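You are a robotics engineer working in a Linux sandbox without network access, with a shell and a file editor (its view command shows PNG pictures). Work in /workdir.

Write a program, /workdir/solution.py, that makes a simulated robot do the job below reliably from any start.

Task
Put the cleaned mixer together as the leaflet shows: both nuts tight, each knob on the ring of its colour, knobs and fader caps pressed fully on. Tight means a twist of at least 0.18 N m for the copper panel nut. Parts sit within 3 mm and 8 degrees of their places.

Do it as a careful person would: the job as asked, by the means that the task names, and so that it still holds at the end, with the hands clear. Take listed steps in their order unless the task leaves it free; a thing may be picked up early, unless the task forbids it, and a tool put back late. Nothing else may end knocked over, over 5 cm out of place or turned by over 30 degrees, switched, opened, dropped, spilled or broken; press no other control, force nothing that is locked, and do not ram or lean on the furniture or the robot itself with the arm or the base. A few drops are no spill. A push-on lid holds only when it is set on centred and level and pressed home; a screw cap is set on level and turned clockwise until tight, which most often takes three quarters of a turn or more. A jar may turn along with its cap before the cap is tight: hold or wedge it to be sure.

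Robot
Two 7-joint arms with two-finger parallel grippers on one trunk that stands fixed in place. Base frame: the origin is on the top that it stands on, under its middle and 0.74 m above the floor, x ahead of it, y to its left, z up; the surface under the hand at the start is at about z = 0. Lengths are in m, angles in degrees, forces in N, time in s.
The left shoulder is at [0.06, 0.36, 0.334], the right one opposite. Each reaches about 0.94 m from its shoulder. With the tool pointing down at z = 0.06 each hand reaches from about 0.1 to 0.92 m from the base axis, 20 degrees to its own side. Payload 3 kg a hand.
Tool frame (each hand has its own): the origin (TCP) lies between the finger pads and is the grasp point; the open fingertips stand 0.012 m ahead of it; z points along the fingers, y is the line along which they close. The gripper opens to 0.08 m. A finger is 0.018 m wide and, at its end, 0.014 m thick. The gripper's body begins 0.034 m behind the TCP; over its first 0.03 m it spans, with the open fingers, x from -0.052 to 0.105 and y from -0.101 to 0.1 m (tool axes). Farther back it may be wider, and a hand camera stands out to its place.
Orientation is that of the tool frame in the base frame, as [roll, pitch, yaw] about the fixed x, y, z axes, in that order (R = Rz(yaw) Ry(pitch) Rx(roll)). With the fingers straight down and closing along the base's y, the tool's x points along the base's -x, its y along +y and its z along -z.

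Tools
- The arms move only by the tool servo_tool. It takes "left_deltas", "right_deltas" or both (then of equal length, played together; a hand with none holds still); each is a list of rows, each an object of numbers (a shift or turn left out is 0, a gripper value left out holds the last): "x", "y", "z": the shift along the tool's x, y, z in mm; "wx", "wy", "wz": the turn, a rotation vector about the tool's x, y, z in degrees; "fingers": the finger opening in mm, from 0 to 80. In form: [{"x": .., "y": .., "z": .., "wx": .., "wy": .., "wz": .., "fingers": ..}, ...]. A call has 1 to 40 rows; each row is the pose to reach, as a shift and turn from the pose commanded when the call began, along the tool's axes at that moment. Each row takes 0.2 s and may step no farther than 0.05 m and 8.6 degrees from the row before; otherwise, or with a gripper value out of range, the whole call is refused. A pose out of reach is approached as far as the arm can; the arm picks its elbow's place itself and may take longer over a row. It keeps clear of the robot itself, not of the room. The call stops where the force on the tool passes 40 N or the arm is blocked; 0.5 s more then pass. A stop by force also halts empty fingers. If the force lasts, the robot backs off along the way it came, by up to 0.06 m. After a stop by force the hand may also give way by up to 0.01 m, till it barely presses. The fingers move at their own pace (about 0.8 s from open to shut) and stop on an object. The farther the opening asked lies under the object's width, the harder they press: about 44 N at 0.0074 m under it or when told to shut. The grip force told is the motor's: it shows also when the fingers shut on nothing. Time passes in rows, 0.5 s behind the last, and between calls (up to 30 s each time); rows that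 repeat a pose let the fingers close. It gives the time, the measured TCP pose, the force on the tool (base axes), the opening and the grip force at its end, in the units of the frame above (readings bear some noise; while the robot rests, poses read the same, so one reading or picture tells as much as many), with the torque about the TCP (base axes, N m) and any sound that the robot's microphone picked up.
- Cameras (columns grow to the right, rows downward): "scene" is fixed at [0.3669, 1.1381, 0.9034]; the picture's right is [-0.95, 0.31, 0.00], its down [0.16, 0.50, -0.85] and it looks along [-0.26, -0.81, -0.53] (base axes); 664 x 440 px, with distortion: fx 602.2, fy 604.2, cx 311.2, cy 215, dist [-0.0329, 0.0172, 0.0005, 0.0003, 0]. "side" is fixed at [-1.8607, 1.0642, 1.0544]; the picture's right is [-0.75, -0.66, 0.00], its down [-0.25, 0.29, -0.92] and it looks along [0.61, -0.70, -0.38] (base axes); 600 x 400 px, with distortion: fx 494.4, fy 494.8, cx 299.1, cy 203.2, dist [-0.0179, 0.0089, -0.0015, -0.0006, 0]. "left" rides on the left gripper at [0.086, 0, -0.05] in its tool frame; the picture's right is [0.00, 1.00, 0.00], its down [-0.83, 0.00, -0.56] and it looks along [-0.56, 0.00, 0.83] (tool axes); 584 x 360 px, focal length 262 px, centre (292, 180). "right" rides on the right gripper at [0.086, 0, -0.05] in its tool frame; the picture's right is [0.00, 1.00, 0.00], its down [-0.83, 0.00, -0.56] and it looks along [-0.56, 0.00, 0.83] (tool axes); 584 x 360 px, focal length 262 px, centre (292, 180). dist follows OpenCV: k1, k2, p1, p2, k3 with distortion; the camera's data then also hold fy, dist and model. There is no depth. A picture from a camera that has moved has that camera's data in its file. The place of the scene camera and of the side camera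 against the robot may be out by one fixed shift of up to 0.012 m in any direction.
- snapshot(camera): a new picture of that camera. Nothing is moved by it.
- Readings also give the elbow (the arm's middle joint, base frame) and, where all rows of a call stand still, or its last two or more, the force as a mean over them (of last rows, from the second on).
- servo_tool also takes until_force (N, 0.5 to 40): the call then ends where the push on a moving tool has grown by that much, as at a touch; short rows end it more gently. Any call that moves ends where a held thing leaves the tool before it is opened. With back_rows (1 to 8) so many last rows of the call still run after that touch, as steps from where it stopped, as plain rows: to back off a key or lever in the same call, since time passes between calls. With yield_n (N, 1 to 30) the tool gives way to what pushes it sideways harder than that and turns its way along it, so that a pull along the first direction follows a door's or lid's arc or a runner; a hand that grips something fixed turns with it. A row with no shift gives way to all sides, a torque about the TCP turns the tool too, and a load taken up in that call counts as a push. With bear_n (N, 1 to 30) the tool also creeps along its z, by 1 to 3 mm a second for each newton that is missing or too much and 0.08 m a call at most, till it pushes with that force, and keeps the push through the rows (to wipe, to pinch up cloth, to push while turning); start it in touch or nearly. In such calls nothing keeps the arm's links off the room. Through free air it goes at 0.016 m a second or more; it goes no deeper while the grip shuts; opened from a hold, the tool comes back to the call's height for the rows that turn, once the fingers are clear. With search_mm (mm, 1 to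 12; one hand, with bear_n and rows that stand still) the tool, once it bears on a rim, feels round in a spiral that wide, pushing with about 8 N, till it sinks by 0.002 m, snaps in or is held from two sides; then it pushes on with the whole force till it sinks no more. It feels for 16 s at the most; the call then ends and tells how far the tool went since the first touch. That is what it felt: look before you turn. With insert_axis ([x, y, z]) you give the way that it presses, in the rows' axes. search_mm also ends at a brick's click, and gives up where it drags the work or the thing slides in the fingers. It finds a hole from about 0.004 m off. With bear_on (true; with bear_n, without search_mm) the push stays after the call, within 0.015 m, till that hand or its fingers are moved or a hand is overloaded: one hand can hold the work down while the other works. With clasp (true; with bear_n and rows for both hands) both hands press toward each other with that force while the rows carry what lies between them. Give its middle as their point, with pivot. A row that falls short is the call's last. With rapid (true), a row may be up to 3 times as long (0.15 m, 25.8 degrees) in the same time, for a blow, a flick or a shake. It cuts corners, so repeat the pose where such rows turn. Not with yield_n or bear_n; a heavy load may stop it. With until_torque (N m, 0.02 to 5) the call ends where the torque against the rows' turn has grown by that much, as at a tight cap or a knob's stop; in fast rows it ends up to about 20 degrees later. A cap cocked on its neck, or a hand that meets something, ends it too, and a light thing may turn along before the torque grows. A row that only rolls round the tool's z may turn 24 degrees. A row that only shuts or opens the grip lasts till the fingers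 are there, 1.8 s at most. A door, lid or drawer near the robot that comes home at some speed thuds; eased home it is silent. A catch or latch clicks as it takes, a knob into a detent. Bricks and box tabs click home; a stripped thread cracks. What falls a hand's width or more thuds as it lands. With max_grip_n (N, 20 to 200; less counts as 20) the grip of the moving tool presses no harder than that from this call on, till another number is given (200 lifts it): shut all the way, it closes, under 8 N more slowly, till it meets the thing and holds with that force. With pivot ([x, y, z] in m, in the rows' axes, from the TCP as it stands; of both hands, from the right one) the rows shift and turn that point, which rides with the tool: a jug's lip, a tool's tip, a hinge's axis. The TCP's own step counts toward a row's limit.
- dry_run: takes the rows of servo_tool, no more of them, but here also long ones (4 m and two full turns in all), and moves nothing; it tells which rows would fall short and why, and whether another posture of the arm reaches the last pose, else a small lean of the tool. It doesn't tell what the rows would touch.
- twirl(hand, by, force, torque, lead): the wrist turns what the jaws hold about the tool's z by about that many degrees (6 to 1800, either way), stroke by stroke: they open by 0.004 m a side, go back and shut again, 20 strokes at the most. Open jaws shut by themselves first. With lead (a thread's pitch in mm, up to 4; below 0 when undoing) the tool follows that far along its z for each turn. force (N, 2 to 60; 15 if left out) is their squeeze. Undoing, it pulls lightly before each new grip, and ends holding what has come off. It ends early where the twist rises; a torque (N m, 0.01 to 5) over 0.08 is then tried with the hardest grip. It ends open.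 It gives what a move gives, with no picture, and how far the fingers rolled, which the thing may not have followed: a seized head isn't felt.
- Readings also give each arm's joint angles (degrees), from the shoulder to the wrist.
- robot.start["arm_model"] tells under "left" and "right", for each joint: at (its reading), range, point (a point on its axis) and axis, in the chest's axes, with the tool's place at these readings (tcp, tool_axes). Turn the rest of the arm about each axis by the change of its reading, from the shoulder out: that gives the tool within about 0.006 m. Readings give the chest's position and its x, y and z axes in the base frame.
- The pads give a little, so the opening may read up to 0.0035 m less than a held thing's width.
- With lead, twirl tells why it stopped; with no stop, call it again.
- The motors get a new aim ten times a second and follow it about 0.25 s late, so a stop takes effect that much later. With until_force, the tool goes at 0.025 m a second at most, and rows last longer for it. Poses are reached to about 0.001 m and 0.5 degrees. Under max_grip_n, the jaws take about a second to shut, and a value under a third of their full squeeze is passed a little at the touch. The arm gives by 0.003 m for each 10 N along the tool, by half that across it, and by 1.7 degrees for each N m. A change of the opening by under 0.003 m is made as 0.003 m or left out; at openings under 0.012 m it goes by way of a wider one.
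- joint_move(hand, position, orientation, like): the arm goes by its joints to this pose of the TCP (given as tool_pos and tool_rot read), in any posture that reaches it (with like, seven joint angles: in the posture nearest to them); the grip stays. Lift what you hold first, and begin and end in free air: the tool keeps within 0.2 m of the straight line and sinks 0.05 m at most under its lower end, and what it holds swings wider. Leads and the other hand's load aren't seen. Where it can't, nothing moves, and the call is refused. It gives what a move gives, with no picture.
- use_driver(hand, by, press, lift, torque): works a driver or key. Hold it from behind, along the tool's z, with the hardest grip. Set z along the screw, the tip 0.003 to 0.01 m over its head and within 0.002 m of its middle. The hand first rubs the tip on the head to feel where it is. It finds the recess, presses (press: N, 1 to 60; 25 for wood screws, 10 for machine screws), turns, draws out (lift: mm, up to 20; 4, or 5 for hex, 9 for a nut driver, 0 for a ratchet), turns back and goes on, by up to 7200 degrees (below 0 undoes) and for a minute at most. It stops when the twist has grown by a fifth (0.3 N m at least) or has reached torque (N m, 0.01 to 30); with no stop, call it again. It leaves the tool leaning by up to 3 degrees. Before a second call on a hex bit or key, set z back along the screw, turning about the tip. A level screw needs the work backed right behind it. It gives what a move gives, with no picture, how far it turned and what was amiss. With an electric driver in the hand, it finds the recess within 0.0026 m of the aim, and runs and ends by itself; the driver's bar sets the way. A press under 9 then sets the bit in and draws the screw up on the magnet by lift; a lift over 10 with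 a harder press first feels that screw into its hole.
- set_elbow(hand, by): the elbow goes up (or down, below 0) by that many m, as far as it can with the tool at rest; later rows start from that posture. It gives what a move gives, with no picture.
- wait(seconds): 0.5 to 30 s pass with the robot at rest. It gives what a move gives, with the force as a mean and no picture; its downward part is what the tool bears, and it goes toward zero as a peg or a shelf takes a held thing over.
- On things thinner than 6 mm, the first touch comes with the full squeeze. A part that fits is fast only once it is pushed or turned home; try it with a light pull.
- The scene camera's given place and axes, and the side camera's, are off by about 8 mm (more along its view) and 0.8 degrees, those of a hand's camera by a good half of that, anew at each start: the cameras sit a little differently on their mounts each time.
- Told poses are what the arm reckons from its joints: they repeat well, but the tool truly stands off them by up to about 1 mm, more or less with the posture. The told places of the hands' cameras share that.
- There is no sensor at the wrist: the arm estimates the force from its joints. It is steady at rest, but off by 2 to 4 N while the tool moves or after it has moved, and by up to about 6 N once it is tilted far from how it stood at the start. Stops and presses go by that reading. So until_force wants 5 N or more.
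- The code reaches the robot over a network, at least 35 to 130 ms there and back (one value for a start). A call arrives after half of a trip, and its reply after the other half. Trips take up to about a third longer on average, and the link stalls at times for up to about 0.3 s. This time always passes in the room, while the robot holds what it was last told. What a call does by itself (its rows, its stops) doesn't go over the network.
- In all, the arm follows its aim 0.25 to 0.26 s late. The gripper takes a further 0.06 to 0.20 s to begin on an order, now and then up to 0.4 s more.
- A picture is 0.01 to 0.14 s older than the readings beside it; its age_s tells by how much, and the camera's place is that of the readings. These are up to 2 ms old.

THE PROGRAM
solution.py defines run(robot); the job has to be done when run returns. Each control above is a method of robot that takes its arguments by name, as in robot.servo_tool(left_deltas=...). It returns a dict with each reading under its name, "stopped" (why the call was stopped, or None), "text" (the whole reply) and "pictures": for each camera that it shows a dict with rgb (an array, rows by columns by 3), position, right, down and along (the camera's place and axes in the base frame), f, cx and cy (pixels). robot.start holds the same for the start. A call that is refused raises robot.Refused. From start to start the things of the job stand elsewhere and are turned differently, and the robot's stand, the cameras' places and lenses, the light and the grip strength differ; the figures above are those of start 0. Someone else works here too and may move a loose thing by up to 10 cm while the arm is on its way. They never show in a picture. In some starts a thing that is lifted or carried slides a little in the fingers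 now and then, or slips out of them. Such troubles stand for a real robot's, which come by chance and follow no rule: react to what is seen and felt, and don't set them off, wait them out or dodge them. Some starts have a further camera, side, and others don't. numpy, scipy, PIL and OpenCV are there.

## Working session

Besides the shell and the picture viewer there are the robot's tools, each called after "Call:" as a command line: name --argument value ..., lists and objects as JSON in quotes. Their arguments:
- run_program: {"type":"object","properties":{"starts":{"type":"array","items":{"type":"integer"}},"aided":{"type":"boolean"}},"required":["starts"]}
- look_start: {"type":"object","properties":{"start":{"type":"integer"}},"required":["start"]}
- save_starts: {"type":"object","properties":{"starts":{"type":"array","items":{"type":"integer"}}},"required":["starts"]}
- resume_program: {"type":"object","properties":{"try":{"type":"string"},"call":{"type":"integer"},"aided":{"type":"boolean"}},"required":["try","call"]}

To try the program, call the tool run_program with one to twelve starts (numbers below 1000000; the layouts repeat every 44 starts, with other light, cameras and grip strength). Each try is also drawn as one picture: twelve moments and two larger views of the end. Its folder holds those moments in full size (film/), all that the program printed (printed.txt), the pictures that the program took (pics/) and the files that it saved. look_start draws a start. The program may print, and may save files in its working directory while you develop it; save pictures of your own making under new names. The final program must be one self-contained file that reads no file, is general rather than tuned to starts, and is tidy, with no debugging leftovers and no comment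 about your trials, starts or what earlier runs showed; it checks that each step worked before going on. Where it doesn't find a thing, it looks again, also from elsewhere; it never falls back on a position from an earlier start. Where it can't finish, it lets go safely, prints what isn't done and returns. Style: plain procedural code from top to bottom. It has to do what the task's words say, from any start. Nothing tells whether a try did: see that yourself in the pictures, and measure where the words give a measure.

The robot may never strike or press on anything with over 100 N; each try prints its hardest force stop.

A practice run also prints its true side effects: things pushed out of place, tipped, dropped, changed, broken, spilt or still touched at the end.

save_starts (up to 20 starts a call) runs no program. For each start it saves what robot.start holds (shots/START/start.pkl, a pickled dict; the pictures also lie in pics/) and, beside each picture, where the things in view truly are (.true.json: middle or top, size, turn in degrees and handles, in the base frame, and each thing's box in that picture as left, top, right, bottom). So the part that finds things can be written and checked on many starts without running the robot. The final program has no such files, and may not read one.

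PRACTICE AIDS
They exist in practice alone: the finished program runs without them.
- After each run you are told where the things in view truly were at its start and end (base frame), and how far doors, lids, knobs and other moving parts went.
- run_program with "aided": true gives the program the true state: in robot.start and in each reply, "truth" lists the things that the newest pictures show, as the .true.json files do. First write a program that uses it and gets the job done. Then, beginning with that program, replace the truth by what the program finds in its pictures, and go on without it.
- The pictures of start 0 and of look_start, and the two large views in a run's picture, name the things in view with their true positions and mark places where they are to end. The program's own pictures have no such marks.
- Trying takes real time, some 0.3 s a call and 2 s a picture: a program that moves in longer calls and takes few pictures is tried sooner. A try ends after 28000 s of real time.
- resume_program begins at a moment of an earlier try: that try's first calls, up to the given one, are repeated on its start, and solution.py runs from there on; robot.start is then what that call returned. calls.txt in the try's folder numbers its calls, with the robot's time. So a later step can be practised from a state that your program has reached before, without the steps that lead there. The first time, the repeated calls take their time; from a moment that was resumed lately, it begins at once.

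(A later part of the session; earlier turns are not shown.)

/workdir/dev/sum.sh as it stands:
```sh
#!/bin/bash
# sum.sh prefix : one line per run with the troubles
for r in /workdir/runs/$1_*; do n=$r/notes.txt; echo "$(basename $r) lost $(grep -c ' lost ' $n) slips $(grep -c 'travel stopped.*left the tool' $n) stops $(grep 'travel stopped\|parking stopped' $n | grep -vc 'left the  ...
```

```bash
cd /workdir && cat src/90_small.py
```

```text
# ------------------------------------------------------------------ nuts, knobs and caps

TIGHT = 0.2         # N m
NUT_GRIP = 32       # N; at this squeeze the fingers slip round a nut before they overtighten it
NUT_OPENING = 31 * MM
# A part that rests higher than this above its seat has not gone on.
ON_TOP = {'nut': 10 * MM, 'blue': 7.5 * MM, 'white': 7.5 * MM, 'cap': 5 * MM}
# Spots to try in that case, in the tool's frame.
PROBES = sorted(((1.5 * (x + y % 2 / 2) * MM, 1.3 * y * MM, 0) for x in range(-2, 3) for y in range(-2, 3)),
                key=lambda p: np.hypot(0.8 * p[0], p[1]) - 0.01 * p[0])[:19]
DOUBTS = []         # what is on, but not surely tight or home


def check_small_hold(view, grasp, part):
    """Corrects how high a small part sits in the fingers; tells whether it is still about where it was gripped."""
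    expected = view['tool'] @ grasp['held']
    T, share = fit([view], MARK[part['kind']], expected, (0.3, 0.3, 3, 0.1, 0.1, 0.1))
    sunk = (expected - T)[2, 3]
    LOG[-1].update(held=grasp['held'], kind=part['kind'])
    note('in hand', part['kind'], (T - expected)[:3, 3] / MM, round(share, 2), check(part['kind'], T))
    if share < 0.4 or not -2 * MM < sunk < 3.5 * MM:
        return False
    grasp['held'] = inv(view['tool']) @ T
    return True


def aim_small(robot, grasp, part, place):
    """Takes the held part over its place and looks at both; gives the tool's pose for the part home, or None."""
    hand, kind = grasp['hand'], part['kind']
    expected = tool_at_seat(hand, kind, grasp['held'], seat_on(SCENE['case'], kind, place))
    if not carry(robot, grasp, part, raised(expected, 0.03)):
        return None
    view = look(robot, hand)
    held = apply(inv(SCENE['case']), (tool(hand) @ grasp['held'])[:3, 3]) + np.outer((-0.6, 0.6), SIZE[kind])
    case, share = fit([view], mixer_model([held]), SCENE['case'], (8, 8, 2, 0.3, 0.3, 3), (12, 8, 5, 3, 2))
    note('mixer', show(case), round(share, 2))
    grasp['mixer lost'] = share < 0.6
    if grasp['mixer lost'] or not check_small_hold(view, grasp, part):
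        return None
    note_case(case)
    return tool_at_seat(hand, kind, grasp['held'], pose(seat_on(case, kind, place)[:3, 3], SCENE['case'][:3, :3]))


def twist(robot, hand, degrees, rows):
    """Turns the tool clockwise; gives the torque against it at the end."""
    reply = servo(robot, {hand: [{'wz': angle} for angle in np.linspace(0, degrees, rows + 1)[1:].tolist()]})
    return reply[hand + '_moment'][2]


def thread_takes(robot, hand):
    """Gives the nut its first stroke and tells, by a light pull, whether the thread has taken."""
    move(robot, {hand: raised(tool(hand), -MM)}, MM)
    twist(robot, hand, STROKE, 8)
    start = tool(hand)
    move(robot, {hand: raised(start, 7 * MM)}, MM, until_force=7)
    note('pulled up %.1f' % ((tool(hand) - start)[2, 3] / MM))
    return (tool(hand) - start)[2, 3] < 4 * MM and holding(hand)


def bring_on(robot, grasp, part, place):
    """Lowers the held part onto its stud, shaft or lever, and tries round the spot while it lands on top.
    Gives the tool's pose for the part home, or None."""
    hand, kind = grasp['hand'], part['kind']
    for probes in (PROBES[:7], PROBES[:1] + PROBES[7:]):
        goal = aim_small(robot, grasp, part, place)
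        if goal is None:
            return None
        settle(robot, hand, raised(goal, tool(hand)[2, 3] - goal[2, 3]))
        lower(robot, hand, raised(goal, 0.016), 0.004)
        for k, probe in enumerate(probes):
            aim = goal @ pose(probe)
            if k:
                height = tool(hand)[2, 3] - goal[2, 3]
                clear = max(height, ON_TOP[kind] + 2 * MM) + 2.5 * MM
                move(robot, {hand: [raised(tool(hand), clear - height), raised(aim, clear)]}, 0.01)
            height = lower(robot, hand, aim, MM, 4 * MM)
            note('rests at %.1f' % (height / MM), np.array(probe[:2]) / MM)
            if not holding(hand):
                return None
            if height < ON_TOP[kind] and (kind != 'nut' or thread_takes(robot, hand)):
                return aim
    return None


def is_on(views, kind, place):
    """Whether the views show the top of a part of the kind at that place of the mixer."""
    seat = seat_on(SCENE['case'], kind, place)
    fits = [fit([view], MARK[kind], seat, (2, 2, 0.5, 0.1, 0.1, 2), (4, 3, 2)) for view in views]
    note('  on?', kind, place, [(round(share, 2), round(gap(T, seat)[0] / MM, 1)) for T, share in fits])
    return any(share > 0.5 and gap(T, seat)[0] < 3 * MM for T, share in fits)


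def view_mixer(robot, hand):
    """Two views of the closed mixer, from which its pose is brought up to date."""
    views = [view_of(robot, hand, apply(SCENE['case'], (0.03, 0, 0.03)), 0.18, 0, pitch) for pitch in (30, 12)]
    case, share = fit(views, mixer_model(), SCENE['case'], (8, 8, 1, 0.3, 0.3, 3))
    note('mixer', show(case), round(share, 2))
    if share > 0.6:
        note_case(case)
    return views


def snapped(since):
    return any('snap' in sound for sound in HEARD[since:])


def press_home(robot, grasp, part, place):
    """Puts a knob or cap on and presses till it snaps, if need be with the fingertips on its top."""
    hand, kind, since = grasp['hand'], part['kind'], len(HEARD)
    goal = bring_on(robot, grasp, part, place)
    if goal is None:
        return False
    for force in (20, 28, 30):
        if not snapped(since):
            servo(robot, {hand: [{}] * 5}, bear_n=force)
    note('pressed to %.1f' % ((tool(hand)[2, 3] - goal[2, 3]) / MM), HEARD[since:])
    let_go(robot, grasp)
    top = downward((goal @ grasp['held'])[:3, 3] + (0, 0, SIZE[kind][2] / 2 + 0.012), yaw_of(SCENE['case']))
    for force in (28, 34):
        if not snapped(since):
            move(robot, {hand: raised(top, 0.02)}, 0.02, 0)
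            grip(robot, hand, 0)
            lower(robot, hand, top, 0.002, 3 * MM)
            move(robot, {hand: raised(top, -0.014)}, MM, until_force=force)
            note('fingertip press', HEARD[since:])
            rise(robot, hand, 0.04)
    if not snapped(since):
        if not is_on(view_mixer(robot, hand), kind, place):
            return False
        DOUBTS.append(f'the {NAMES[kind]} at {place} mm was not heard to snap home')
    return True


def is_tight(robot, hand):
    """Tries the nut's torque: what the wrist reads in turning it, less what the open hand reads at the same angles."""
    sweeps = []
    for width in (NUT_OPENING, 0):
        servo(robot, {hand: [{'wz': angle} for angle in (-20, -40, -49, -44, -39)]})
        grip(robot, hand, width)
        sweeps.append(np.array([twist(robot, hand, 3, 1) for _ in range(13)]))
    note('twist', (sweeps[1] - sweeps[0]).max().round(2), sweeps[1] - sweeps[0], NOW[hand + '_gripper_force'])
    tight = holding(hand) and (sweeps[1] - sweeps[0]).max() > TIGHT
    twist(robot, hand, 12, 2)
    grip(robot, hand, NUT_OPENING)
    return tight


def screw_on(robot, grasp, nut, place):
    """Puts a nut on its stud, runs it down the thread of about six turns and goes on till it is tight."""
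    hand = grasp['hand']
    goal = bring_on(robot, grasp, nut, place)
    if goal is None:
        return False
    home = downward((goal @ grasp['held'])[:3, 3] + (0, 0, 7.5 * MM), yaw_of(SCENE['case']) - STROKE / 2)
    angles = np.linspace(0, -STROKE, 5).tolist()
    stroke = [{'wz': a} for a in angles[1:]] + [{'wz': a, 'fingers': 0} for a in angles[::-1]]
    stroke.append({'fingers': NUT_OPENING / MM})
    grip(robot, hand, NUT_OPENING)
    for k in range(14):
        settle(robot, hand, raised(home, max(0, 5 - k) * MM))
        servo(robot, {hand: stroke * (4 if k < 6 else 2)}, max_grip_n=NUT_GRIP)
        if k >= 6 and is_tight(robot, hand):
            note('tight at round', k)
            break
    else:
        DOUBTS.append(f'the nut at {place} mm was not felt to be tight')
    let_go(robot, grasp, 4 * MM)
    return True


def clear_round(robot, part):
    """Takes away the nearest neighbour of a part that the hand cannot get at; tells whether there was one."""
    for other in sorted(SCENE['loose'], key=lambda p: gap(p['pose'], part['pose'])[0])[1:4]:
        grasp = gap(other['pose'], part['pose'])[0] < 0.11 and pick_up(robot, other, None)
        if isinstance(grasp, dict):
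            set_down(robot, grasp, other)
            return True
    return False


def ease(part):
    column = from_columns(part['pose'][:3, 3])
    return part.get('trouble', 0) + 3 * (part['sure'] < 0.45) + tilt_of(part['pose']) / 360 - column


def fit_small(robot, kind, place):
    """Fits a loose part of the kind. One that lies or hangs awkwardly is first stood up on the board."""
    near = SCENE['case'][:3, 3] - (0.17, 0, 0)
    for _ in range(24):
        if not loose(kind) and not find_part(robot, kind, near):
            return False
        part = min(loose(kind), key=ease)
        TAG[0] = kind
        grasp = pick_up(robot, part, seat_on(SCENE['case'], kind, place))
        near = part['pose'][:3, 3]
        if isinstance(grasp, dict):
            hand = grasp['hand']
            if grasp['straight'] and (screw_on if kind == 'nut' else press_home)(robot, grasp, part, place):
                note_fitted(part, place)
                return True
            standing = holding(hand) and set_down(robot, grasp, part)
            near = tool(hand)[:3, 3]
            if grasp.get('mixer lost'):
                find_mixer(robot, hand)
            if standing:
                continue
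        if grasp in ('blocked', 'missed'):
            part.update(trouble=part.get('trouble', 0) + 1, failed=[])
            others_left = any(not other.get('trouble') for other in loose(kind))
            if others_left or (part['trouble'] == 1 and clear_round(robot, part)):
                continue
        note('lost', kind, 'near', near)
        if grasp == 'gone' and part.get('seen again'):
            SCENE['ghosts'].append(part['pose'])
        forget(part)
        look_round(robot, kind, near)
        for other in loose(kind):
            other['seen again'] = other.get('seen again') or gap(other['pose'], part['pose'])[0] < 8 * MM
    return False
```

Call:
run_program --starts '[106,378,159,267,231,237,353,283,332,157,273,200]'

```text
start 106: the program ran to its end; ended at 1247 s after 601 calls; force stops 0; side effects: none; picture: runs/051_start106/film.png
truly, at the start (base frame, m): channel card middle [0.37, -0.22, 0.031], turned -90.0 degrees; channel card middle [0.303, -0.341, 0.031], turned 94.0 degrees; channel card middle [0.34, -0.421, 0.031], turned 79.0 degrees; mixer panel middle [0.36, 0.21, 0.04], turned -90.0 degrees; copper panel nut middle [0.194, 0.012, 0.019], turned -112.0 degrees; copper panel nut middle [0.162, 0.064, 0.019], turned -144.0 degrees; blue knob middle [0.234, -0.214, 0.021], turned -88.0 degrees; white knob middle [0.131, -0.017, 0.009], turned -180.0 degrees; fader cap middle [0.192, -0.339, 0.02], turned 69.0 degrees; blue knob middle [0.169, -0.167, 0.021], turned 128.0 degrees; white knob middle [0.212, 0.098, 0.021], turned -162.0 degrees; fader cap middle [0.195, -0.281, 0.02], turned 79.0 degrees; blue knob middle [0.137, 0.154, 0.009], turned -153.0 degrees; white knob middle [0.163, -0.085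, 0.021], turned 54.0 degrees; fader cap middle [0.211, -0.054, 0.02], turned -40.0 degrees; mixer leaflet middle [0.588, -0.07, 0.133], turned -91.0 degrees
truly, at the end (base frame, m): channel card middle [0.368, 0.004, 0.049], turned -90.0 degrees; channel card middle [0.368, -0.051, 0.049], turned -90.0 degrees; channel card middle [0.368, -0.106, 0.049], turned -90.0 degrees; mixer panel middle [0.368, -0.051, 0.068], turned -90.0 degrees; copper panel nut middle [0.433, -0.142, 0.062], turned -174.0 degrees; copper panel nut middle [0.433, 0.04, 0.062], turned -143.0 degrees; blue knob middle [0.406, -0.106, 0.065], turned 3.0 degrees; white knob middle [0.371, -0.106, 0.065], turned 151.0 degrees; fader cap middle [0.328, 0.004, 0.064], turned 90.0 degrees; blue knob middle [0.406, -0.051, 0.065], turned 157.0 degrees; white knob middle [0.371, -0.051, 0.065], turned 167.0 degrees; fader cap middle [0.328, -0.05, 0.064], turned -90.0 degrees; blue knob middle [0.406, 0.004, 0.065], turned 41.0 degrees; white knob middle [0.371, 0.004, 0.065], turned 160.0 degrees; fader cap middle [0.328, -0.106, 0.064], turned -90.0 degrees; work shorts middle [0.178, -0.87, 0.003], its own corners (two of the hem, then the upper outer ends) [[-0.06, -0.553, 0.006], [-0.06, -1.187, 0.006], [0.42, -1.068, 0.007], [0.419, -0.675, 0.011]], the middle of its top edge [0.42, -0.87, 0.002], 100% lying open
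The mixer is put together.

start 378: the program ran to its end; ended at 1113 s after 515 calls; force stops 0; side effects: none; picture: runs/051_start378/film.png
truly, at the start (base frame, m): channel card middle [0.398, -0.202, 0.031], turned -104.0 degrees; channel card middle [0.429, -0.387, 0.031], turned -94.0 degrees; channel card middle [0.42, -0.32, 0.031], turned -90.0 degrees; mixer panel middle [0.41, 0.26, 0.04], turned -90.0 degrees; copper panel nut middle [0.241, 0.129, 0.019], turned 15.0 degrees; copper panel nut middle [0.223, 0.319, 0.019], turned 51.0 degrees; blue knob middle [0.23, -0.116, 0.021], turned -62.0 degrees; white knob middle [0.268, 0.217, 0.021], turned 89.0 degrees; fader cap middle [0.273, 0.039, 0.02], turned 56.0 degrees; blue knob middle [0.245, -0.071, 0.021], turned 121.0 degrees; white knob middle [0.276, 0.294, 0.021], turned 108.0 degrees; fader cap middle [0.194, -0.209, 0.011], turned 84.0 degrees; blue knob middle [0.302, 0.233, 0.021], turned 175.0 degrees; white knob middle [0.308, -0.08, 0.021], turned 100.0 degrees; fader cap middle [0.166, -0.106, 0.008], turned -96.0 degrees; mixer leaflet middle [0.646, 0.046, 0.133], turned -90.0 degrees
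truly, at the end (base frame, m): channel card middle [0.417, 0.055, 0.049], turned -90.0 degrees; channel card middle [0.416, -0.055, 0.049], turned -91.0 degrees; channel card middle [0.417, 0.0, 0.049], turned -91.0 degrees; mixer panel middle [0.416, 0.0, 0.068], turned -90.0 degrees; copper panel nut middle [0.481, -0.091, 0.062], turned -38.0 degrees; copper panel nut middle [0.483, 0.091, 0.061], turned -91.0 degrees; blue knob middle [0.455, -0.001, 0.065], turned 28.0 degrees; white knob middle [0.42, 0.0, 0.065], turned -2.0 degrees; fader cap middle [0.376, -0.055, 0.064], turned -91.0 degrees; blue knob middle [0.454, -0.055, 0.065], turned 135.0 degrees; white knob middle [0.42, 0.055, 0.065], turned 77.0 degrees; fader cap middle [0.377, 0.056, 0.064], turned -91.0 degrees; blue knob middle [0.455, 0.055, 0.065], turned 170.0 degrees; white knob middle [0.419, -0.055, 0.065], turned 99.0 degrees; fader cap middle [0.377, 0.0, 0.064], turned -91.0 degrees; door lever middle [0.664, 0.761, 0.281], turned to -0.0 degrees (shut 0.0, open 40.0)
truly, parts that move: door lever turns from 0 (shut) to 40 (open) degrees: -0 at the start, -0 to -0 on the way, -0 at the end
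The mixer is put together.

start 159: the program ran to its end; ended at 1217 s after 555 calls; force stops 0; side effects: none; picture: runs/051_start159/film.png
truly, at the start (base frame, m): channel card middle [0.42, -0.17, 0.031], turned -90.0 degrees; channel card middle [0.385, -0.267, 0.031], turned 113.0 degrees; channel card middle [0.356, -0.394, 0.031], turned 109.0 degrees; mixer panel middle [0.41, 0.26, 0.04], turned -90.0 degrees; copper panel nut middle [0.259, 0.316, 0.019], turned -33.0 degrees; copper panel nut middle [0.289, -0.042, 0.019], turned 58.0 degrees; blue knob middle [0.175, 0.085, 0.009], turned 120.0 degrees; white knob middle [0.237, 0.089, 0.021], turned 57.0 degrees; fader cap middle [0.231, -0.121, 0.02], turned -116.0 degrees; blue knob middle [0.197, 0.232, 0.009], turned 42.0 degrees; white knob middle [0.229, -0.261, 0.021], turned -155.0 degrees; fader cap middle [0.176, -0.155, 0.008], turned 29.0 degrees; blue knob middle [0.185, -0.24, 0.009], turned -97.0 degrees; white knob middle [0.183, 0.011, 0.008], turned 87.0 degrees; fader cap middle [0.224, -0.153, 0.02], turned 91.0 degrees; mixer leaflet middle [0.636, 0.048, 0.133], turned -90.0 degrees
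truly, at the end (base frame, m): channel card middle [0.416, 0.055, 0.049], turned -91.0 degrees; channel card middle [0.416, -0.001, 0.049], turned -91.0 degrees; channel card middle [0.415, -0.055, 0.049], turned -91.0 degrees; mixer panel middle [0.416, 0.0, 0.068], turned -91.0 degrees; copper panel nut middle [0.483, 0.09, 0.062], turned -35.0 degrees; copper panel nut middle [0.481, -0.092, 0.062], turned 57.0 degrees; blue knob middle [0.453, -0.055, 0.065], turned 115.0 degrees; white knob middle [0.418, -0.055, 0.065], turned -24.0 degrees; fader cap middle [0.375, -0.054, 0.064], turned -90.0 degrees; blue knob middle [0.454, -0.001, 0.065], turned 42.0 degrees; white knob middle [0.419, -0.001, 0.065], turned -31.0 degrees; fader cap middle [0.376, 0.055, 0.064], turned 90.0 degrees; blue knob middle [0.454, 0.054, 0.065], turned 67.0 degrees; white knob middle [0.419, 0.055, 0.065], turned -159.0 degrees; fader cap middle [0.376, 0.0, 0.064], turned -91.0 degrees; work shorts middle [0.228, -0.82, 0.003], its own corners (two of the hem, then the upper outer ends) [[-0.01, -0.503, 0.006], [-0.009, -1.137, 0.006], [0.47, -1.018, 0.007], [0.469, -0.625, 0.011]], the middle of its top edge [0.47, -0.82, 0.002], 100% lying open
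The mixer is put together.

start 267: the program ran to its end; ended at 1216 s after 561 calls; force stops 0; side effects: none; picture: runs/051_start267/film.png
truly, at the start (base frame, m): channel card middle [0.42, -0.17, 0.031], turned -90.0 degrees; channel card middle [0.398, -0.258, 0.031], turned 85.0 degrees; channel card middle [0.364, -0.375, 0.031], turned 81.0 degrees; mixer panel middle [0.41, 0.26, 0.04], turned -90.0 degrees; copper panel nut middle [0.242, -0.01, 0.019], turned 162.0 degrees; copper panel nut middle [0.181, 0.219, 0.007], turned 116.0 degrees; blue knob middle [0.276, -0.154, 0.021], turned 179.0 degrees; white knob middle [0.24, 0.063, 0.021], turned -166.0 degrees; fader cap middle [0.212, -0.276, 0.02], turned -29.0 degrees; blue knob middle [0.259, -0.071, 0.021], turned -74.0 degrees; white knob middle [0.221, 0.303, 0.021], turned 118.0 degrees; fader cap middle [0.269, -0.302, 0.02], turned -166.0 degrees; blue knob middle [0.174, -0.109, 0.009], turned -97.0 degrees; white knob middle [0.178, -0.047, 0.009], turned -149.0 degrees; fader cap middle [0.195, -0.174, 0.007], turned 103.0 degrees; mixer leaflet middle [0.635, -0.034, 0.133], turned -89.0 degrees
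truly, at the end (base frame, m): channel card middle [0.417, 0.056, 0.049], turned -90.0 degrees; channel card middle [0.417, 0.0, 0.049], turned -91.0 degrees; channel card middle [0.416, -0.055, 0.049], turned -91.0 degrees; mixer panel middle [0.417, 0.0, 0.068], turned -91.0 degrees; copper panel nut middle [0.482, -0.092, 0.062], turned 128.0 degrees; copper panel nut middle [0.483, 0.09, 0.062], turned -18.0 degrees; blue knob middle [0.455, -0.001, 0.065], turned -92.0 degrees; white knob middle [0.419, -0.055, 0.065], turned -154.0 degrees; fader cap middle [0.377, 0.0, 0.064], turned 89.0 degrees; blue knob middle [0.454, -0.056, 0.065], turned -60.0 degrees; white knob middle [0.42, 0.056, 0.065], turned -21.0 degrees; fader cap middle [0.376, -0.055, 0.064], turned -91.0 degrees; blue knob middle [0.455, 0.055, 0.065], turned -67.0 degrees; white knob middle [0.42, 0.0, 0.065], turned -151.0 degrees; fader cap middle [0.377, 0.056, 0.064], turned -91.0 degrees; work shorts middle [0.228, -0.82, 0.003], its own corners (two of the hem, then the upper outer ends) [[-0.01, -0.503, 0.006], [-0.009, -1.137, 0.006], [0.47, -1.018, 0.007], [0.469, -0.625, 0.011]], the middle of its top edge [0.47, -0.82, 0.002], 100% lying open
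The mixer is put together.

start 231: the program ran to its end; ended at 1085 s after 516 calls; force stops 0; side effects: none; picture: runs/051_start231/film.png
truly, at the start (base frame, m): channel card middle [0.382, -0.203, 0.031], turned 123.0 degrees; channel card middle [0.488, -0.305, 0.031], turned -1.0 degrees; channel card middle [0.373, -0.363, 0.031], turned -76.0 degrees; mixer panel middle [0.41, 0.26, 0.04], turned -90.0 degrees; copper panel nut middle [0.28, 0.127, 0.019], turned 39.0 degrees; copper panel nut middle [0.18, -0.024, 0.007], turned -2.0 degrees; blue knob middle [0.211, -0.304, 0.021], turned -132.0 degrees; white knob middle [0.301, 0.333, 0.021], turned 141.0 degrees; fader cap middle [0.239, -0.206, 0.02], turned -135.0 degrees; blue knob middle [0.295, -0.292, 0.021], turned -155.0 degrees; white knob middle [0.244, 0.278, 0.021], turned -98.0 degrees; fader cap middle [0.263, 0.083, 0.02], turned -119.0 degrees; blue knob middle [0.199, -0.191, 0.009], turned -105.0 degrees; white knob middle [0.247, -0.09, 0.021], turned -90.0 degrees; fader cap middle [0.197, -0.265, 0.008], turned 35.0 degrees; mixer leaflet middle [0.644, 0.043, 0.133], turned -88.0 degrees
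truly, at the end (base frame, m): channel card middle [0.417, 0.056, 0.049], turned -91.0 degrees; channel card middle [0.417, 0.001, 0.049], turned -91.0 degrees; channel card middle [0.415, -0.054, 0.049], turned -91.0 degrees; mixer panel middle [0.416, 0.001, 0.068], turned -91.0 degrees; copper panel nut middle [0.483, 0.091, 0.061], turned 71.0 degrees; copper panel nut middle [0.481, -0.091, 0.062], turned -8.0 degrees; blue knob middle [0.455, 0.056, 0.065], turned 32.0 degrees; white knob middle [0.42, 0.001, 0.065], turned 50.0 degrees; fader cap middle [0.377, 0.001, 0.064], turned -91.0 degrees; blue knob middle [0.453, -0.054, 0.065], turned -66.0 degrees; white knob middle [0.42, 0.056, 0.065], turned -114.0 degrees; fader cap middle [0.375, -0.053, 0.064], turned -91.0 degrees; blue knob middle [0.455, 0.0, 0.065], turned -106.0 degrees; white knob middle [0.418, -0.054, 0.065], turned -62.0 degrees; fader cap middle [0.377, 0.057, 0.064], turned 89.0 degrees; work shorts middle [0.228, -0.82, 0.003], its own corners (two of the hem, then the upper outer ends) [[-0.01, -0.503, 0.006], [-0.009, -1.137, 0.006], [0.47, -1.018, 0.007], [0.469, -0.625, 0.011]], the middle of its top edge [0.47, -0.82, 0.002], 100% lying open
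The mixer is put together.

start 237: the program ran to its end; ended at 1309 s after 624 calls; force stops 0; side effects: none; picture: runs/051_start237/film.png
truly, at the start (base frame, m): channel card middle [0.42, -0.17, 0.031], turned -90.0 degrees; channel card middle [0.42, -0.245, 0.031], turned 90.0 degrees; channel card middle [0.37, -0.366, 0.031], turned -126.0 degrees; mixer panel middle [0.41, 0.26, 0.04], turned -90.0 degrees; copper panel nut middle [0.256, 0.32, 0.019], turned -33.0 degrees; copper panel nut middle [0.2, 0.111, 0.011], turned -56.0 degrees; blue knob middle [0.228, 0.068, 0.021], turned -10.0 degrees; white knob middle [0.237, -0.034, 0.021], turned 33.0 degrees; fader cap middle [0.261, -0.369, 0.02], turned -8.0 degrees; blue knob middle [0.196, -0.251, 0.008], turned 91.0 degrees; white knob middle [0.193, 0.225, 0.008], turned 95.0 degrees; fader cap middle [0.214, -0.169, 0.02], turned -131.0 degrees; blue knob middle [0.298, 0.323, 0.021], turned -14.0 degrees; white knob middle [0.173, -0.191, 0.009], turned -146.0 degrees; fader cap middle [0.174, -0.075, 0.008], turned -86.0 degrees; mixer leaflet middle [0.645, 0.014, 0.133], turned -90.0 degrees
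truly, at the end (base frame, m): channel card middle [0.416, 0.056, 0.049], turned -90.0 degrees; channel card middle [0.414, 0.001, 0.049], turned -90.0 degrees; channel card middle [0.415, -0.054, 0.049], turned -90.0 degrees; mixer panel middle [0.415, 0.002, 0.068], turned -90.0 degrees; copper panel nut middle [0.481, -0.09, 0.062], turned -41.0 degrees; copper panel nut middle [0.481, 0.092, 0.062], turned -17.0 degrees; blue knob middle [0.453, -0.054, 0.065], turned -10.0 degrees; white knob middle [0.418, -0.054, 0.065], turned 62.0 degrees; fader cap middle [0.376, 0.056, 0.064], turned 90.0 degrees; blue knob middle [0.454, 0.056, 0.065], turned -68.0 degrees; white knob middle [0.419, 0.056, 0.065], turned -22.0 degrees; fader cap middle [0.374, 0.002, 0.064], turned -90.0 degrees; blue knob middle [0.452, 0.001, 0.065], turned -44.0 degrees; white knob middle [0.417, 0.001, 0.065], turned -56.0 degrees; fader cap middle [0.375, -0.054, 0.064], turned -91.0 degrees; door lever middle [0.664, 0.761, 0.281], turned to -0.0 degrees (shut 0.0, open 40.0)
truly, parts that move: door lever turns from 0 (shut) to 40 (open) degrees: -0 at the start, -0 to -0 on the way, -0 at the end
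The mixer is put together.

start 353: the program ran to its end; ended at 1384 s after 625 calls; force stops 0; side effects: none; picture: runs/051_start353/film.png
truly, at the start (base frame, m): channel card middle [0.42, -0.17, 0.031], turned -90.0 degrees; channel card middle [0.475, -0.277, 0.031], turned 78.0 degrees; channel card middle [0.362, -0.39, 0.031], turned 46.0 degrees; mixer panel middle [0.41, 0.26, 0.04], turned -90.0 degrees; copper panel nut middle [0.27, -0.019, 0.019], turned 57.0 degrees; copper panel nut middle [0.222, 0.229, 0.019], turned 175.0 degrees; blue knob middle [0.216, -0.124, 0.021], turned 58.0 degrees; white knob middle [0.18, 0.239, 0.009], turned 35.0 degrees; fader cap middle [0.195, -0.194, 0.012], turned -48.0 degrees; blue knob middle [0.191, 0.174, 0.009], turned -24.0 degrees; white knob middle [0.296, 0.321, 0.021], turned 36.0 degrees; fader cap middle [0.19, -0.015, 0.007], turned 12.0 degrees; blue knob middle [0.241, 0.162, 0.021], turned 87.0 degrees; white knob middle [0.23, 0.045, 0.021], turned 0.0 degrees; fader cap middle [0.217, -0.357, 0.02], turned 28.0 degrees; mixer leaflet middle [0.642, 0.012, 0.133], turned -89.0 degrees
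truly, at the end (base frame, m): channel card middle [0.417, 0.054, 0.049], turned -91.0 degrees; channel card middle [0.416, -0.001, 0.049], turned -91.0 degrees; channel card middle [0.414, -0.055, 0.049], turned -91.0 degrees; mixer panel middle [0.416, -0.001, 0.068], turned -91.0 degrees; copper panel nut middle [0.481, -0.092, 0.062], turned 12.0 degrees; copper panel nut middle [0.483, 0.09, 0.062], turned -155.0 degrees; blue knob middle [0.452, -0.056, 0.065], turned 149.0 degrees; white knob middle [0.419, -0.001, 0.065], turned 68.0 degrees; fader cap middle [0.374, -0.055, 0.064], turned -92.0 degrees; blue knob middle [0.455, 0.054, 0.065], turned -24.0 degrees; white knob middle [0.417, -0.055, 0.065], turned 7.0 degrees; fader cap middle [0.377, 0.055, 0.064], turned -91.0 degrees; blue knob middle [0.454, -0.001, 0.065], turned -5.0 degrees; white knob middle [0.42, 0.054, 0.065], turned -46.0 degrees; fader cap middle [0.376, 0.0, 0.064], turned 88.0 degrees; work shorts middle [0.228, -0.82, 0.003], its own corners (two of the hem, then the upper outer ends) [[-0.01, -0.503, 0.006], [-0.01, -1.137, 0.006], [0.47, -1.018, 0.007], [0.469, -0.625, 0.011]], the middle of its top edge [0.47, -0.82, 0.002], 100% lying open
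The mixer is put together.

start 283: the program ran to its end; ended at 1337 s after 639 calls; force stops 0; side effects: none; picture: runs/051_start283/film.png
truly, at the start (base frame, m): channel card middle [0.42, -0.17, 0.031], turned -90.0 degrees; channel card middle [0.413, -0.258, 0.031], turned 100.0 degrees; channel card middle [0.494, -0.338, 0.031], turned 84.0 degrees; mixer panel middle [0.41, 0.26, 0.04], turned -90.0 degrees; copper panel nut middle [0.185, 0.075, 0.007], turned 3.0 degrees; copper panel nut middle [0.213, 0.299, 0.019], turned 30.0 degrees; blue knob middle [0.184, 0.224, 0.009], turned -84.0 degrees; white knob middle [0.211, -0.094, 0.021], turned -59.0 degrees; fader cap middle [0.221, -0.138, 0.02], turned -101.0 degrees; blue knob middle [0.247, 0.133, 0.021], turned -142.0 degrees; white knob middle [0.301, 0.143, 0.021], turned -134.0 degrees; fader cap middle [0.187, -0.295, 0.011], turned 97.0 degrees; blue knob middle [0.255, -0.184, 0.021], turned -165.0 degrees; white knob middle [0.185, 0.132, 0.008], turned 88.0 degrees; fader cap middle [0.232, 0.032, 0.02], turned -11.0 degrees; mixer leaflet middle [0.642, 0.017, 0.133], turned -92.0 degrees
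truly, at the end (base frame, m): channel card middle [0.418, 0.055, 0.049], turned -91.0 degrees; channel card middle [0.416, -0.001, 0.049], turned -91.0 degrees; channel card middle [0.415, -0.055, 0.049], turned -91.0 degrees; mixer panel middle [0.416, 0.0, 0.068], turned -91.0 degrees; copper panel nut middle [0.48, -0.093, 0.062], turned 19.0 degrees; copper panel nut middle [0.483, 0.089, 0.062], turned -97.0 degrees; blue knob middle [0.456, 0.054, 0.065], turned 123.0 degrees; white knob middle [0.419, -0.001, 0.065], turned 27.0 degrees; fader cap middle [0.376, 0.0, 0.064], turned -91.0 degrees; blue knob middle [0.453, -0.055, 0.065], turned -147.0 degrees; white knob middle [0.418, -0.055, 0.065], turned -151.0 degrees; fader cap middle [0.378, 0.056, 0.064], turned -91.0 degrees; blue knob middle [0.454, -0.002, 0.065], turned -77.0 degrees; white knob middle [0.421, 0.055, 0.065], turned -154.0 degrees; fader cap middle [0.375, -0.054, 0.064], turned -92.0 degrees; work shorts middle [0.228, -0.82, 0.003], its own corners (two of the hem, then the upper outer ends) [[-0.01, -0.503, 0.006], [-0.01, -1.137, 0.006], [0.47, -1.018, 0.007], [0.469, -0.625, 0.011]], the middle of its top edge [0.47, -0.82, 0.002], 100% lying open
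The mixer is put together.

start 332: the program ran to its end; ended at 1209 s after 550 calls; force stops 0; side effects: none; picture: runs/051_start332/film.png
truly, at the start (base frame, m): channel card middle [0.42, -0.27, 0.031], turned -90.0 degrees; channel card middle [0.373, -0.338, 0.031], turned 86.0 degrees; channel card middle [0.409, -0.451, 0.031], turned 151.0 degrees; mixer panel middle [0.41, 0.16, 0.04], turned -90.0 degrees; copper panel nut middle [0.285, 0.043, 0.019], turned -144.0 degrees; copper panel nut middle [0.26, 0.25, 0.019], turned 92.0 degrees; blue knob middle [0.177, -0.139, 0.009], turned 107.0 degrees; white knob middle [0.27, 0.196, 0.021], turned -36.0 degrees; fader cap middle [0.232, -0.468, 0.02], turned -57.0 degrees; blue knob middle [0.24, 0.025, 0.021], turned -16.0 degrees; white knob middle [0.173, -0.19, 0.009], turned 101.0 degrees; fader cap middle [0.191, -0.279, 0.007], turned 65.0 degrees; blue knob middle [0.169, 0.115, 0.009], turned -103.0 degrees; white knob middle [0.242, -0.19, 0.021], turned -95.0 degrees; fader cap middle [0.24, -0.381, 0.02], turned -29.0 degrees; mixer leaflet middle [0.635, -0.082, 0.133], turned -90.0 degrees
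truly, at the end (base frame, m): channel card middle [0.416, -0.044, 0.049], turned -91.0 degrees; channel card middle [0.416, -0.1, 0.049], turned -91.0 degrees; channel card middle [0.415, -0.154, 0.049], turned -90.0 degrees; mixer panel middle [0.416, -0.099, 0.068], turned -91.0 degrees; copper panel nut middle [0.48, -0.191, 0.062], turned 136.0 degrees; copper panel nut middle [0.482, -0.009, 0.062], turned 118.0 degrees; blue knob middle [0.454, -0.045, 0.065], turned -150.0 degrees; white knob middle [0.418, -0.154, 0.065], turned -126.0 degrees; fader cap middle [0.375, -0.154, 0.064], turned 89.0 degrees; blue knob middle [0.453, -0.154, 0.065], turned -18.0 degrees; white knob middle [0.419, -0.044, 0.065], turned -170.0 degrees; fader cap middle [0.376, -0.044, 0.064], turned -92.0 degrees; blue knob middle [0.454, -0.1, 0.065], turned -151.0 degrees; white knob middle [0.419, -0.1, 0.065], turned -7.0 degrees; fader cap middle [0.376, -0.099, 0.064], turned 89.0 degrees; work shorts middle [0.228, -0.92, 0.003], its own corners (two of the hem, then the upper outer ends) [[-0.01, -0.603, 0.006], [-0.01, -1.237, 0.006], [0.47, -1.118, 0.007], [0.469, -0.725, 0.011]], the middle of its top edge [0.47, -0.92, 0.002], 100% lying open
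The mixer is put together.

start 157: the program ran to its end; ended at 1295 s after 589 calls; force stops 0; side effects: none; picture: runs/051_start157/film.png
truly, at the start (base frame, m): channel card middle [0.42, -0.17, 0.031], turned -90.0 degrees; channel card middle [0.42, -0.245, 0.031], turned 90.0 degrees; channel card middle [0.425, -0.393, 0.031], turned 155.0 degrees; mixer panel middle [0.41, 0.26, 0.04], turned -90.0 degrees; copper panel nut middle [0.198, 0.205, 0.01], turned 168.0 degrees; copper panel nut middle [0.177, 0.132, 0.007], turned -89.0 degrees; fader cap middle [0.186, 0.092, 0.011], turned 89.0 degrees; fader cap middle [0.283, -0.368, 0.02], turned 111.0 degrees; blue knob middle [0.247, -0.254, 0.021], turned 173.0 degrees; fader cap middle [0.198, -0.303, 0.008], turned 149.0 degrees; mixer leaflet middle [0.645, 0.014, 0.133], turned -90.0 degrees; mixer case middle [0.415, 0.0, 0.037], turned -90.0 degrees; brown job board middle [0.365, 0.0, 0.012], turned -90.0 degrees
truly, at the end (base frame, m): channel card middle [0.417, 0.055, 0.049], turned -90.0 degrees; channel card middle [0.417, 0.0, 0.049], turned -90.0 degrees; channel card middle [0.416, -0.055, 0.049], turned -90.0 degrees; mixer panel middle [0.417, 0.001, 0.068], turned -90.0 degrees; copper panel nut middle [0.483, 0.091, 0.062], turned -165.0 degrees; copper panel nut middle [0.482, -0.091, 0.062], turned -106.0 degrees; blue knob middle [0.454, -0.055, 0.065], turned 45.0 degrees; white knob middle [0.419, -0.055, 0.065], turned 125.0 degrees; fader cap middle [0.377, 0.055, 0.064], turned 90.0 degrees; blue knob middle [0.455, 0.055, 0.065], turned 87.0 degrees; white knob middle [0.42, 0.0, 0.065], turned 133.0 degrees; fader cap middle [0.376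, -0.055, 0.064], turned 90.0 degrees; blue knob middle [0.455, 0.0, 0.065], turned -82.0 degrees; white knob middle [0.42, 0.055, 0.065], turned 111.0 degrees; fader cap middle [0.377, 0.0, 0.064], turned -91.0 degrees; door lever middle [0.664, 0.762, 0.281], turned to -0.0 degrees (shut 0.0, open 40.0)
truly, parts that move: door lever turns from 0 (shut) to 40 (open) degrees: -0 at the start, -0 to -0 on the way, -0 at the end
The mixer is put together.

start 273: the program ran to its end; ended at 1105 s after 521 calls; force stops 0; side effects: none; picture: runs/051_start273/film.png
truly, at the start (base frame, m): channel card middle [0.42, -0.17, 0.031], turned -90.0 degrees; channel card middle [0.42, -0.245, 0.031], turned 90.0 degrees; channel card middle [0.442, -0.41, 0.03], turned 4.0 degrees; mixer panel middle [0.41, 0.26, 0.04], turned -90.0 degrees; copper panel nut middle [0.245, -0.124, 0.019], turned -12.0 degrees; copper panel nut middle [0.268, 0.085, 0.019], turned -97.0 degrees; blue knob middle [0.278, 0.012, 0.021], turned 88.0 degrees; white knob middle [0.264, 0.179, 0.021], turned 98.0 degrees; fader cap middle [0.244, -0.018, 0.02], turned -65.0 degrees; blue knob middle [0.261, -0.308, 0.021], turned 38.0 degrees; white knob middle [0.244, 0.138, 0.021], turned -166.0 degrees; fader cap middle [0.179, -0.265, 0.008], turned -111.0 degrees; blue knob middle [0.275, 0.326, 0.021], turned 146.0 degrees; white knob middle [0.192, 0.068, 0.009], turned -177.0 degrees; fader cap middle [0.26, -0.379, 0.02], turned -60.0 degrees; mixer leaflet middle [0.64, 0.002, 0.133], turned -91.0 degrees
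truly, at the end (base frame, m): channel card middle [0.42, 0.053, 0.049], turned -92.0 degrees; channel card middle [0.418, -0.002, 0.049], turned -92.0 degrees; channel card middle [0.417, -0.056, 0.049], turned -92.0 degrees; mixer panel middle [0.418, -0.002, 0.068], turned -92.0 degrees; copper panel nut middle [0.487, 0.088, 0.061], turned -9.0 degrees; copper panel nut middle [0.481, -0.094, 0.062], turned -141.0 degrees; blue knob middle [0.455, -0.057, 0.065], turned 102.0 degrees; white knob middle [0.423, 0.053, 0.065], turned 80.0 degrees; fader cap middle [0.377, -0.055, 0.064], turned -92.0 degrees; blue knob middle [0.458, 0.052, 0.065], turned 156.0 degrees; white knob middle [0.421, -0.002, 0.065], turned 102.0 degrees; fader cap middle [0.38, 0.055, 0.064], turned -92.0 degrees; blue knob middle [0.456, -0.003, 0.065], turned 114.0 degrees; white knob middle [0.42, -0.056, 0.065], turned -179.0 degrees; fader cap middle [0.378, -0.001, 0.064], turned 88.0 degrees; door lever middle [0.664, 0.762, 0.281], turned to -0.0 degrees (shut 0.0, open 40.0)
truly, parts that move: door lever turns from 0 (shut) to 40 (open) degrees: -0 at the start, -0 to -0 on the way, -0 at the end
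The mixer is put together.

start 200: the program ran to its end; ended at 1190 s after 527 calls; force stops 0; side effects: none; picture: runs/051_start200/film.png
truly, at the start (base frame, m): channel card middle [0.42, -0.27, 0.031], turned -90.0 degrees; channel card middle [0.373, -0.338, 0.031], turned 86.0 degrees; channel card middle [0.409, -0.451, 0.031], turned 151.0 degrees; mixer panel middle [0.41, 0.16, 0.04], turned -90.0 degrees; copper panel nut middle [0.285, 0.043, 0.019], turned -144.0 degrees; copper panel nut middle [0.26, 0.25, 0.019], turned 92.0 degrees; blue knob middle [0.177, -0.139, 0.009], turned 107.0 degrees; white knob middle [0.27, 0.196, 0.021], turned -36.0 degrees; fader cap middle [0.232, -0.468, 0.02], turned -57.0 degrees; blue knob middle [0.24, 0.025, 0.021], turned -16.0 degrees; white knob middle [0.173, -0.19, 0.009], turned 101.0 degrees; fader cap middle [0.191, -0.279, 0.007], turned 65.0 degrees; blue knob middle [0.169, 0.115, 0.009], turned -103.0 degrees; white knob middle [0.242, -0.19, 0.021], turned -95.0 degrees; fader cap middle [0.24, -0.381, 0.02], turned -29.0 degrees; mixer leaflet middle [0.635, -0.081, 0.133], turned -90.0 degrees
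truly, at the end (base frame, m): channel card middle [0.415, -0.043, 0.049], turned -91.0 degrees; channel card middle [0.414, -0.098, 0.049], turned -91.0 degrees; channel card middle [0.413, -0.152, 0.049], turned -91.0 degrees; mixer panel middle [0.414, -0.097, 0.068], turned -91.0 degrees; copper panel nut middle [0.478, -0.19, 0.062], turned 162.0 degrees; copper panel nut middle [0.481, -0.008, 0.062], turned 122.0 degrees; blue knob middle [0.453, -0.043, 0.065], turned -151.0 degrees; white knob middle [0.416, -0.152, 0.065], turned -124.0 degrees; fader cap middle [0.373, -0.152, 0.064], turned 89.0 degrees; blue knob middle [0.451, -0.153, 0.065], turned -23.0 degrees; white knob middle [0.418, -0.043, 0.065], turned -163.0 degrees; fader cap middle [0.375, -0.042, 0.064], turned -91.0 degrees; blue knob middle [0.452, -0.099, 0.065], turned -151.0 degrees; white knob middle [0.417, -0.098, 0.065], turned -15.0 degrees; fader cap middle [0.374, -0.098, 0.064], turned 90.0 degrees; work shorts middle [0.228, -0.92, 0.003], its own corners (two of the hem, then the upper outer ends) [[-0.01, -0.603, 0.006], [-0.009, -1.237, 0.006], [0.47, -1.118, 0.007], [0.469, -0.725, 0.011]], the middle of its top edge [0.47, -0.92, 0.002], 100% lying open
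The mixer is put together.
```

```bash
cd /workdir && dev/sum.sh 051 && grep -h "white balance" runs/051_*/notes.txt | cut -c1-90 | paste - - - - | sed 's/\[ *[0-9.]* #[0-9]*\] white balance//g'; ls runs | tail -3
```

```text
051_start106 lost 0 slips 0 stops 0 nograsp 0 setdown 2 dry 0 jm 15 probes 1 tip 0 limit 0 leant 0 tight 6,6, END [] []
051_start157 lost 1 slips 1 stops 0 nograsp 0 setdown 6 dry 0 jm 15 probes 0 tip 0 limit 0 leant 0 tight 6,6, END [] []
051_start159 lost 1 slips 1 stops 0 nograsp 0 setdown 4 dry 0 jm 12 probes 0 tip 0 limit 0 leant 0 tight 6,6, END [] []
051_start200 lost 0 slips 0 stops 0 nograsp 0 setdown 3 dry 0 jm 10 probes 1 tip 0 limit 0 leant 0 tight 6,6, END [] []
051_start231 lost 0 slips 0 stops 0 nograsp 0 setdown 2 dry 0 jm 8 probes 0 tip 0 limit 0 leant 0 tight 6,6, END [] []
051_start237 lost 0 slips 2 stops 0 nograsp 0 setdown 6 dry 0 jm 11 probes 1 tip 0 limit 0 leant 0 tight 6,6, END [] []
051_start267 lost 2 slips 2 stops 0 nograsp 0 setdown 3 dry 0 jm 11 probes 0 tip 0 limit 0 leant 0 tight 6,6, END [] []
051_start273 lost 1 slips 1 stops 0 nograsp 0 setdown 1 dry 0 jm 7 probes 2 tip 0 limit 0 leant 0 tight 6,6, END [] []
051_start283 lost 1 slips 0 stops 0 nograsp 0 setdown 5 dry 0 jm 9 probes 1 tip 0 limit 0 leant 0 tight 6,8, END [] []
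051_start332 lost 0 slips 0 stops 0 nograsp 0 setdown 3 dry 0 jm 11 probes 0 tip 0 limit 0 leant 0 tight 6,6, END [] []
051_start353 lost 2 slips 1 stops 0 nograsp 0 setdown 7 dry 1 jm 15 probes 2 tip 0 limit 0 leant 0 tight 6,6, END [] []
051_start378 lost 1 slips 0 stops 0 nograsp 0 setdown 2 dry 0 jm 7 probes 0 tip 0 limit 0 leant 0 tight 6,6, END [] []
 left [0.97 0.98 1.06]	 right [0.72 1.11 1.41]	 left [0.99 0.99 1.02]	 right [0.99 1.   1.01]
 left [1.04 1.02 0.94]	 right [1.03 1.   0.97]	 left [1.04 1.03 0.93]	 right [1.05 1.   0.95]
 left [1.06 1.   0.95]	 right [1.02 1.01 0.98]	 left [1.05 1.   0.95]	 right [1.01 1.01 0.98]
 left [0.95 0.99 1.06]	 right [0.92 0.96 1.14]	 left [0.95 0.99 1.07]	 right [0.94 0.98 1.1 ]
 left [0.96 0.98 1.08]	 right [0.96 0.99 1.07]	 left [0.99 0.99 1.02]	 right [0.97 0.99 1.04]
 left [0.93 0.98 1.12]	 right [1.   0.98 1.02]	 left [0.96 0.99 1.05]	 right [1.   0.98 1.02]
 left [0.96 1.   1.04]	 right [0.94 0.99 1.09]	 left [0.97 1.01 1.01]	 right [0.98 1.01 1.02]
 left [0.9  1.   1.14]	 right [1.   0.99 1.01]	 left [0.93 1.01 1.07]	 right [1.01 1.   1.  ]
 left [1.02 0.98 1.01]	 right [1.02 0.97 1.  ]	 left [1.03 1.   0.97]	 right [1.04 0.99 0.97]
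 left [0.98 0.99 1.03]	 right [0.92 0.98 1.13]	 left [0.99 1.   1.01]	 right [0.96 1.   1.05]
 left [1.02 0.99 0.99]	 right [1.11 0.98 0.93]	 left [1.04 1.01 0.95]	 right [1.12 0.99 0.91]
 left [0.98 0.99 1.03]	 right [0.97 0.99 1.03]	 left [1.02 1.   0.98]	 right [1.01 1.   0.99]
051_start332
051_start353
051_start378
```

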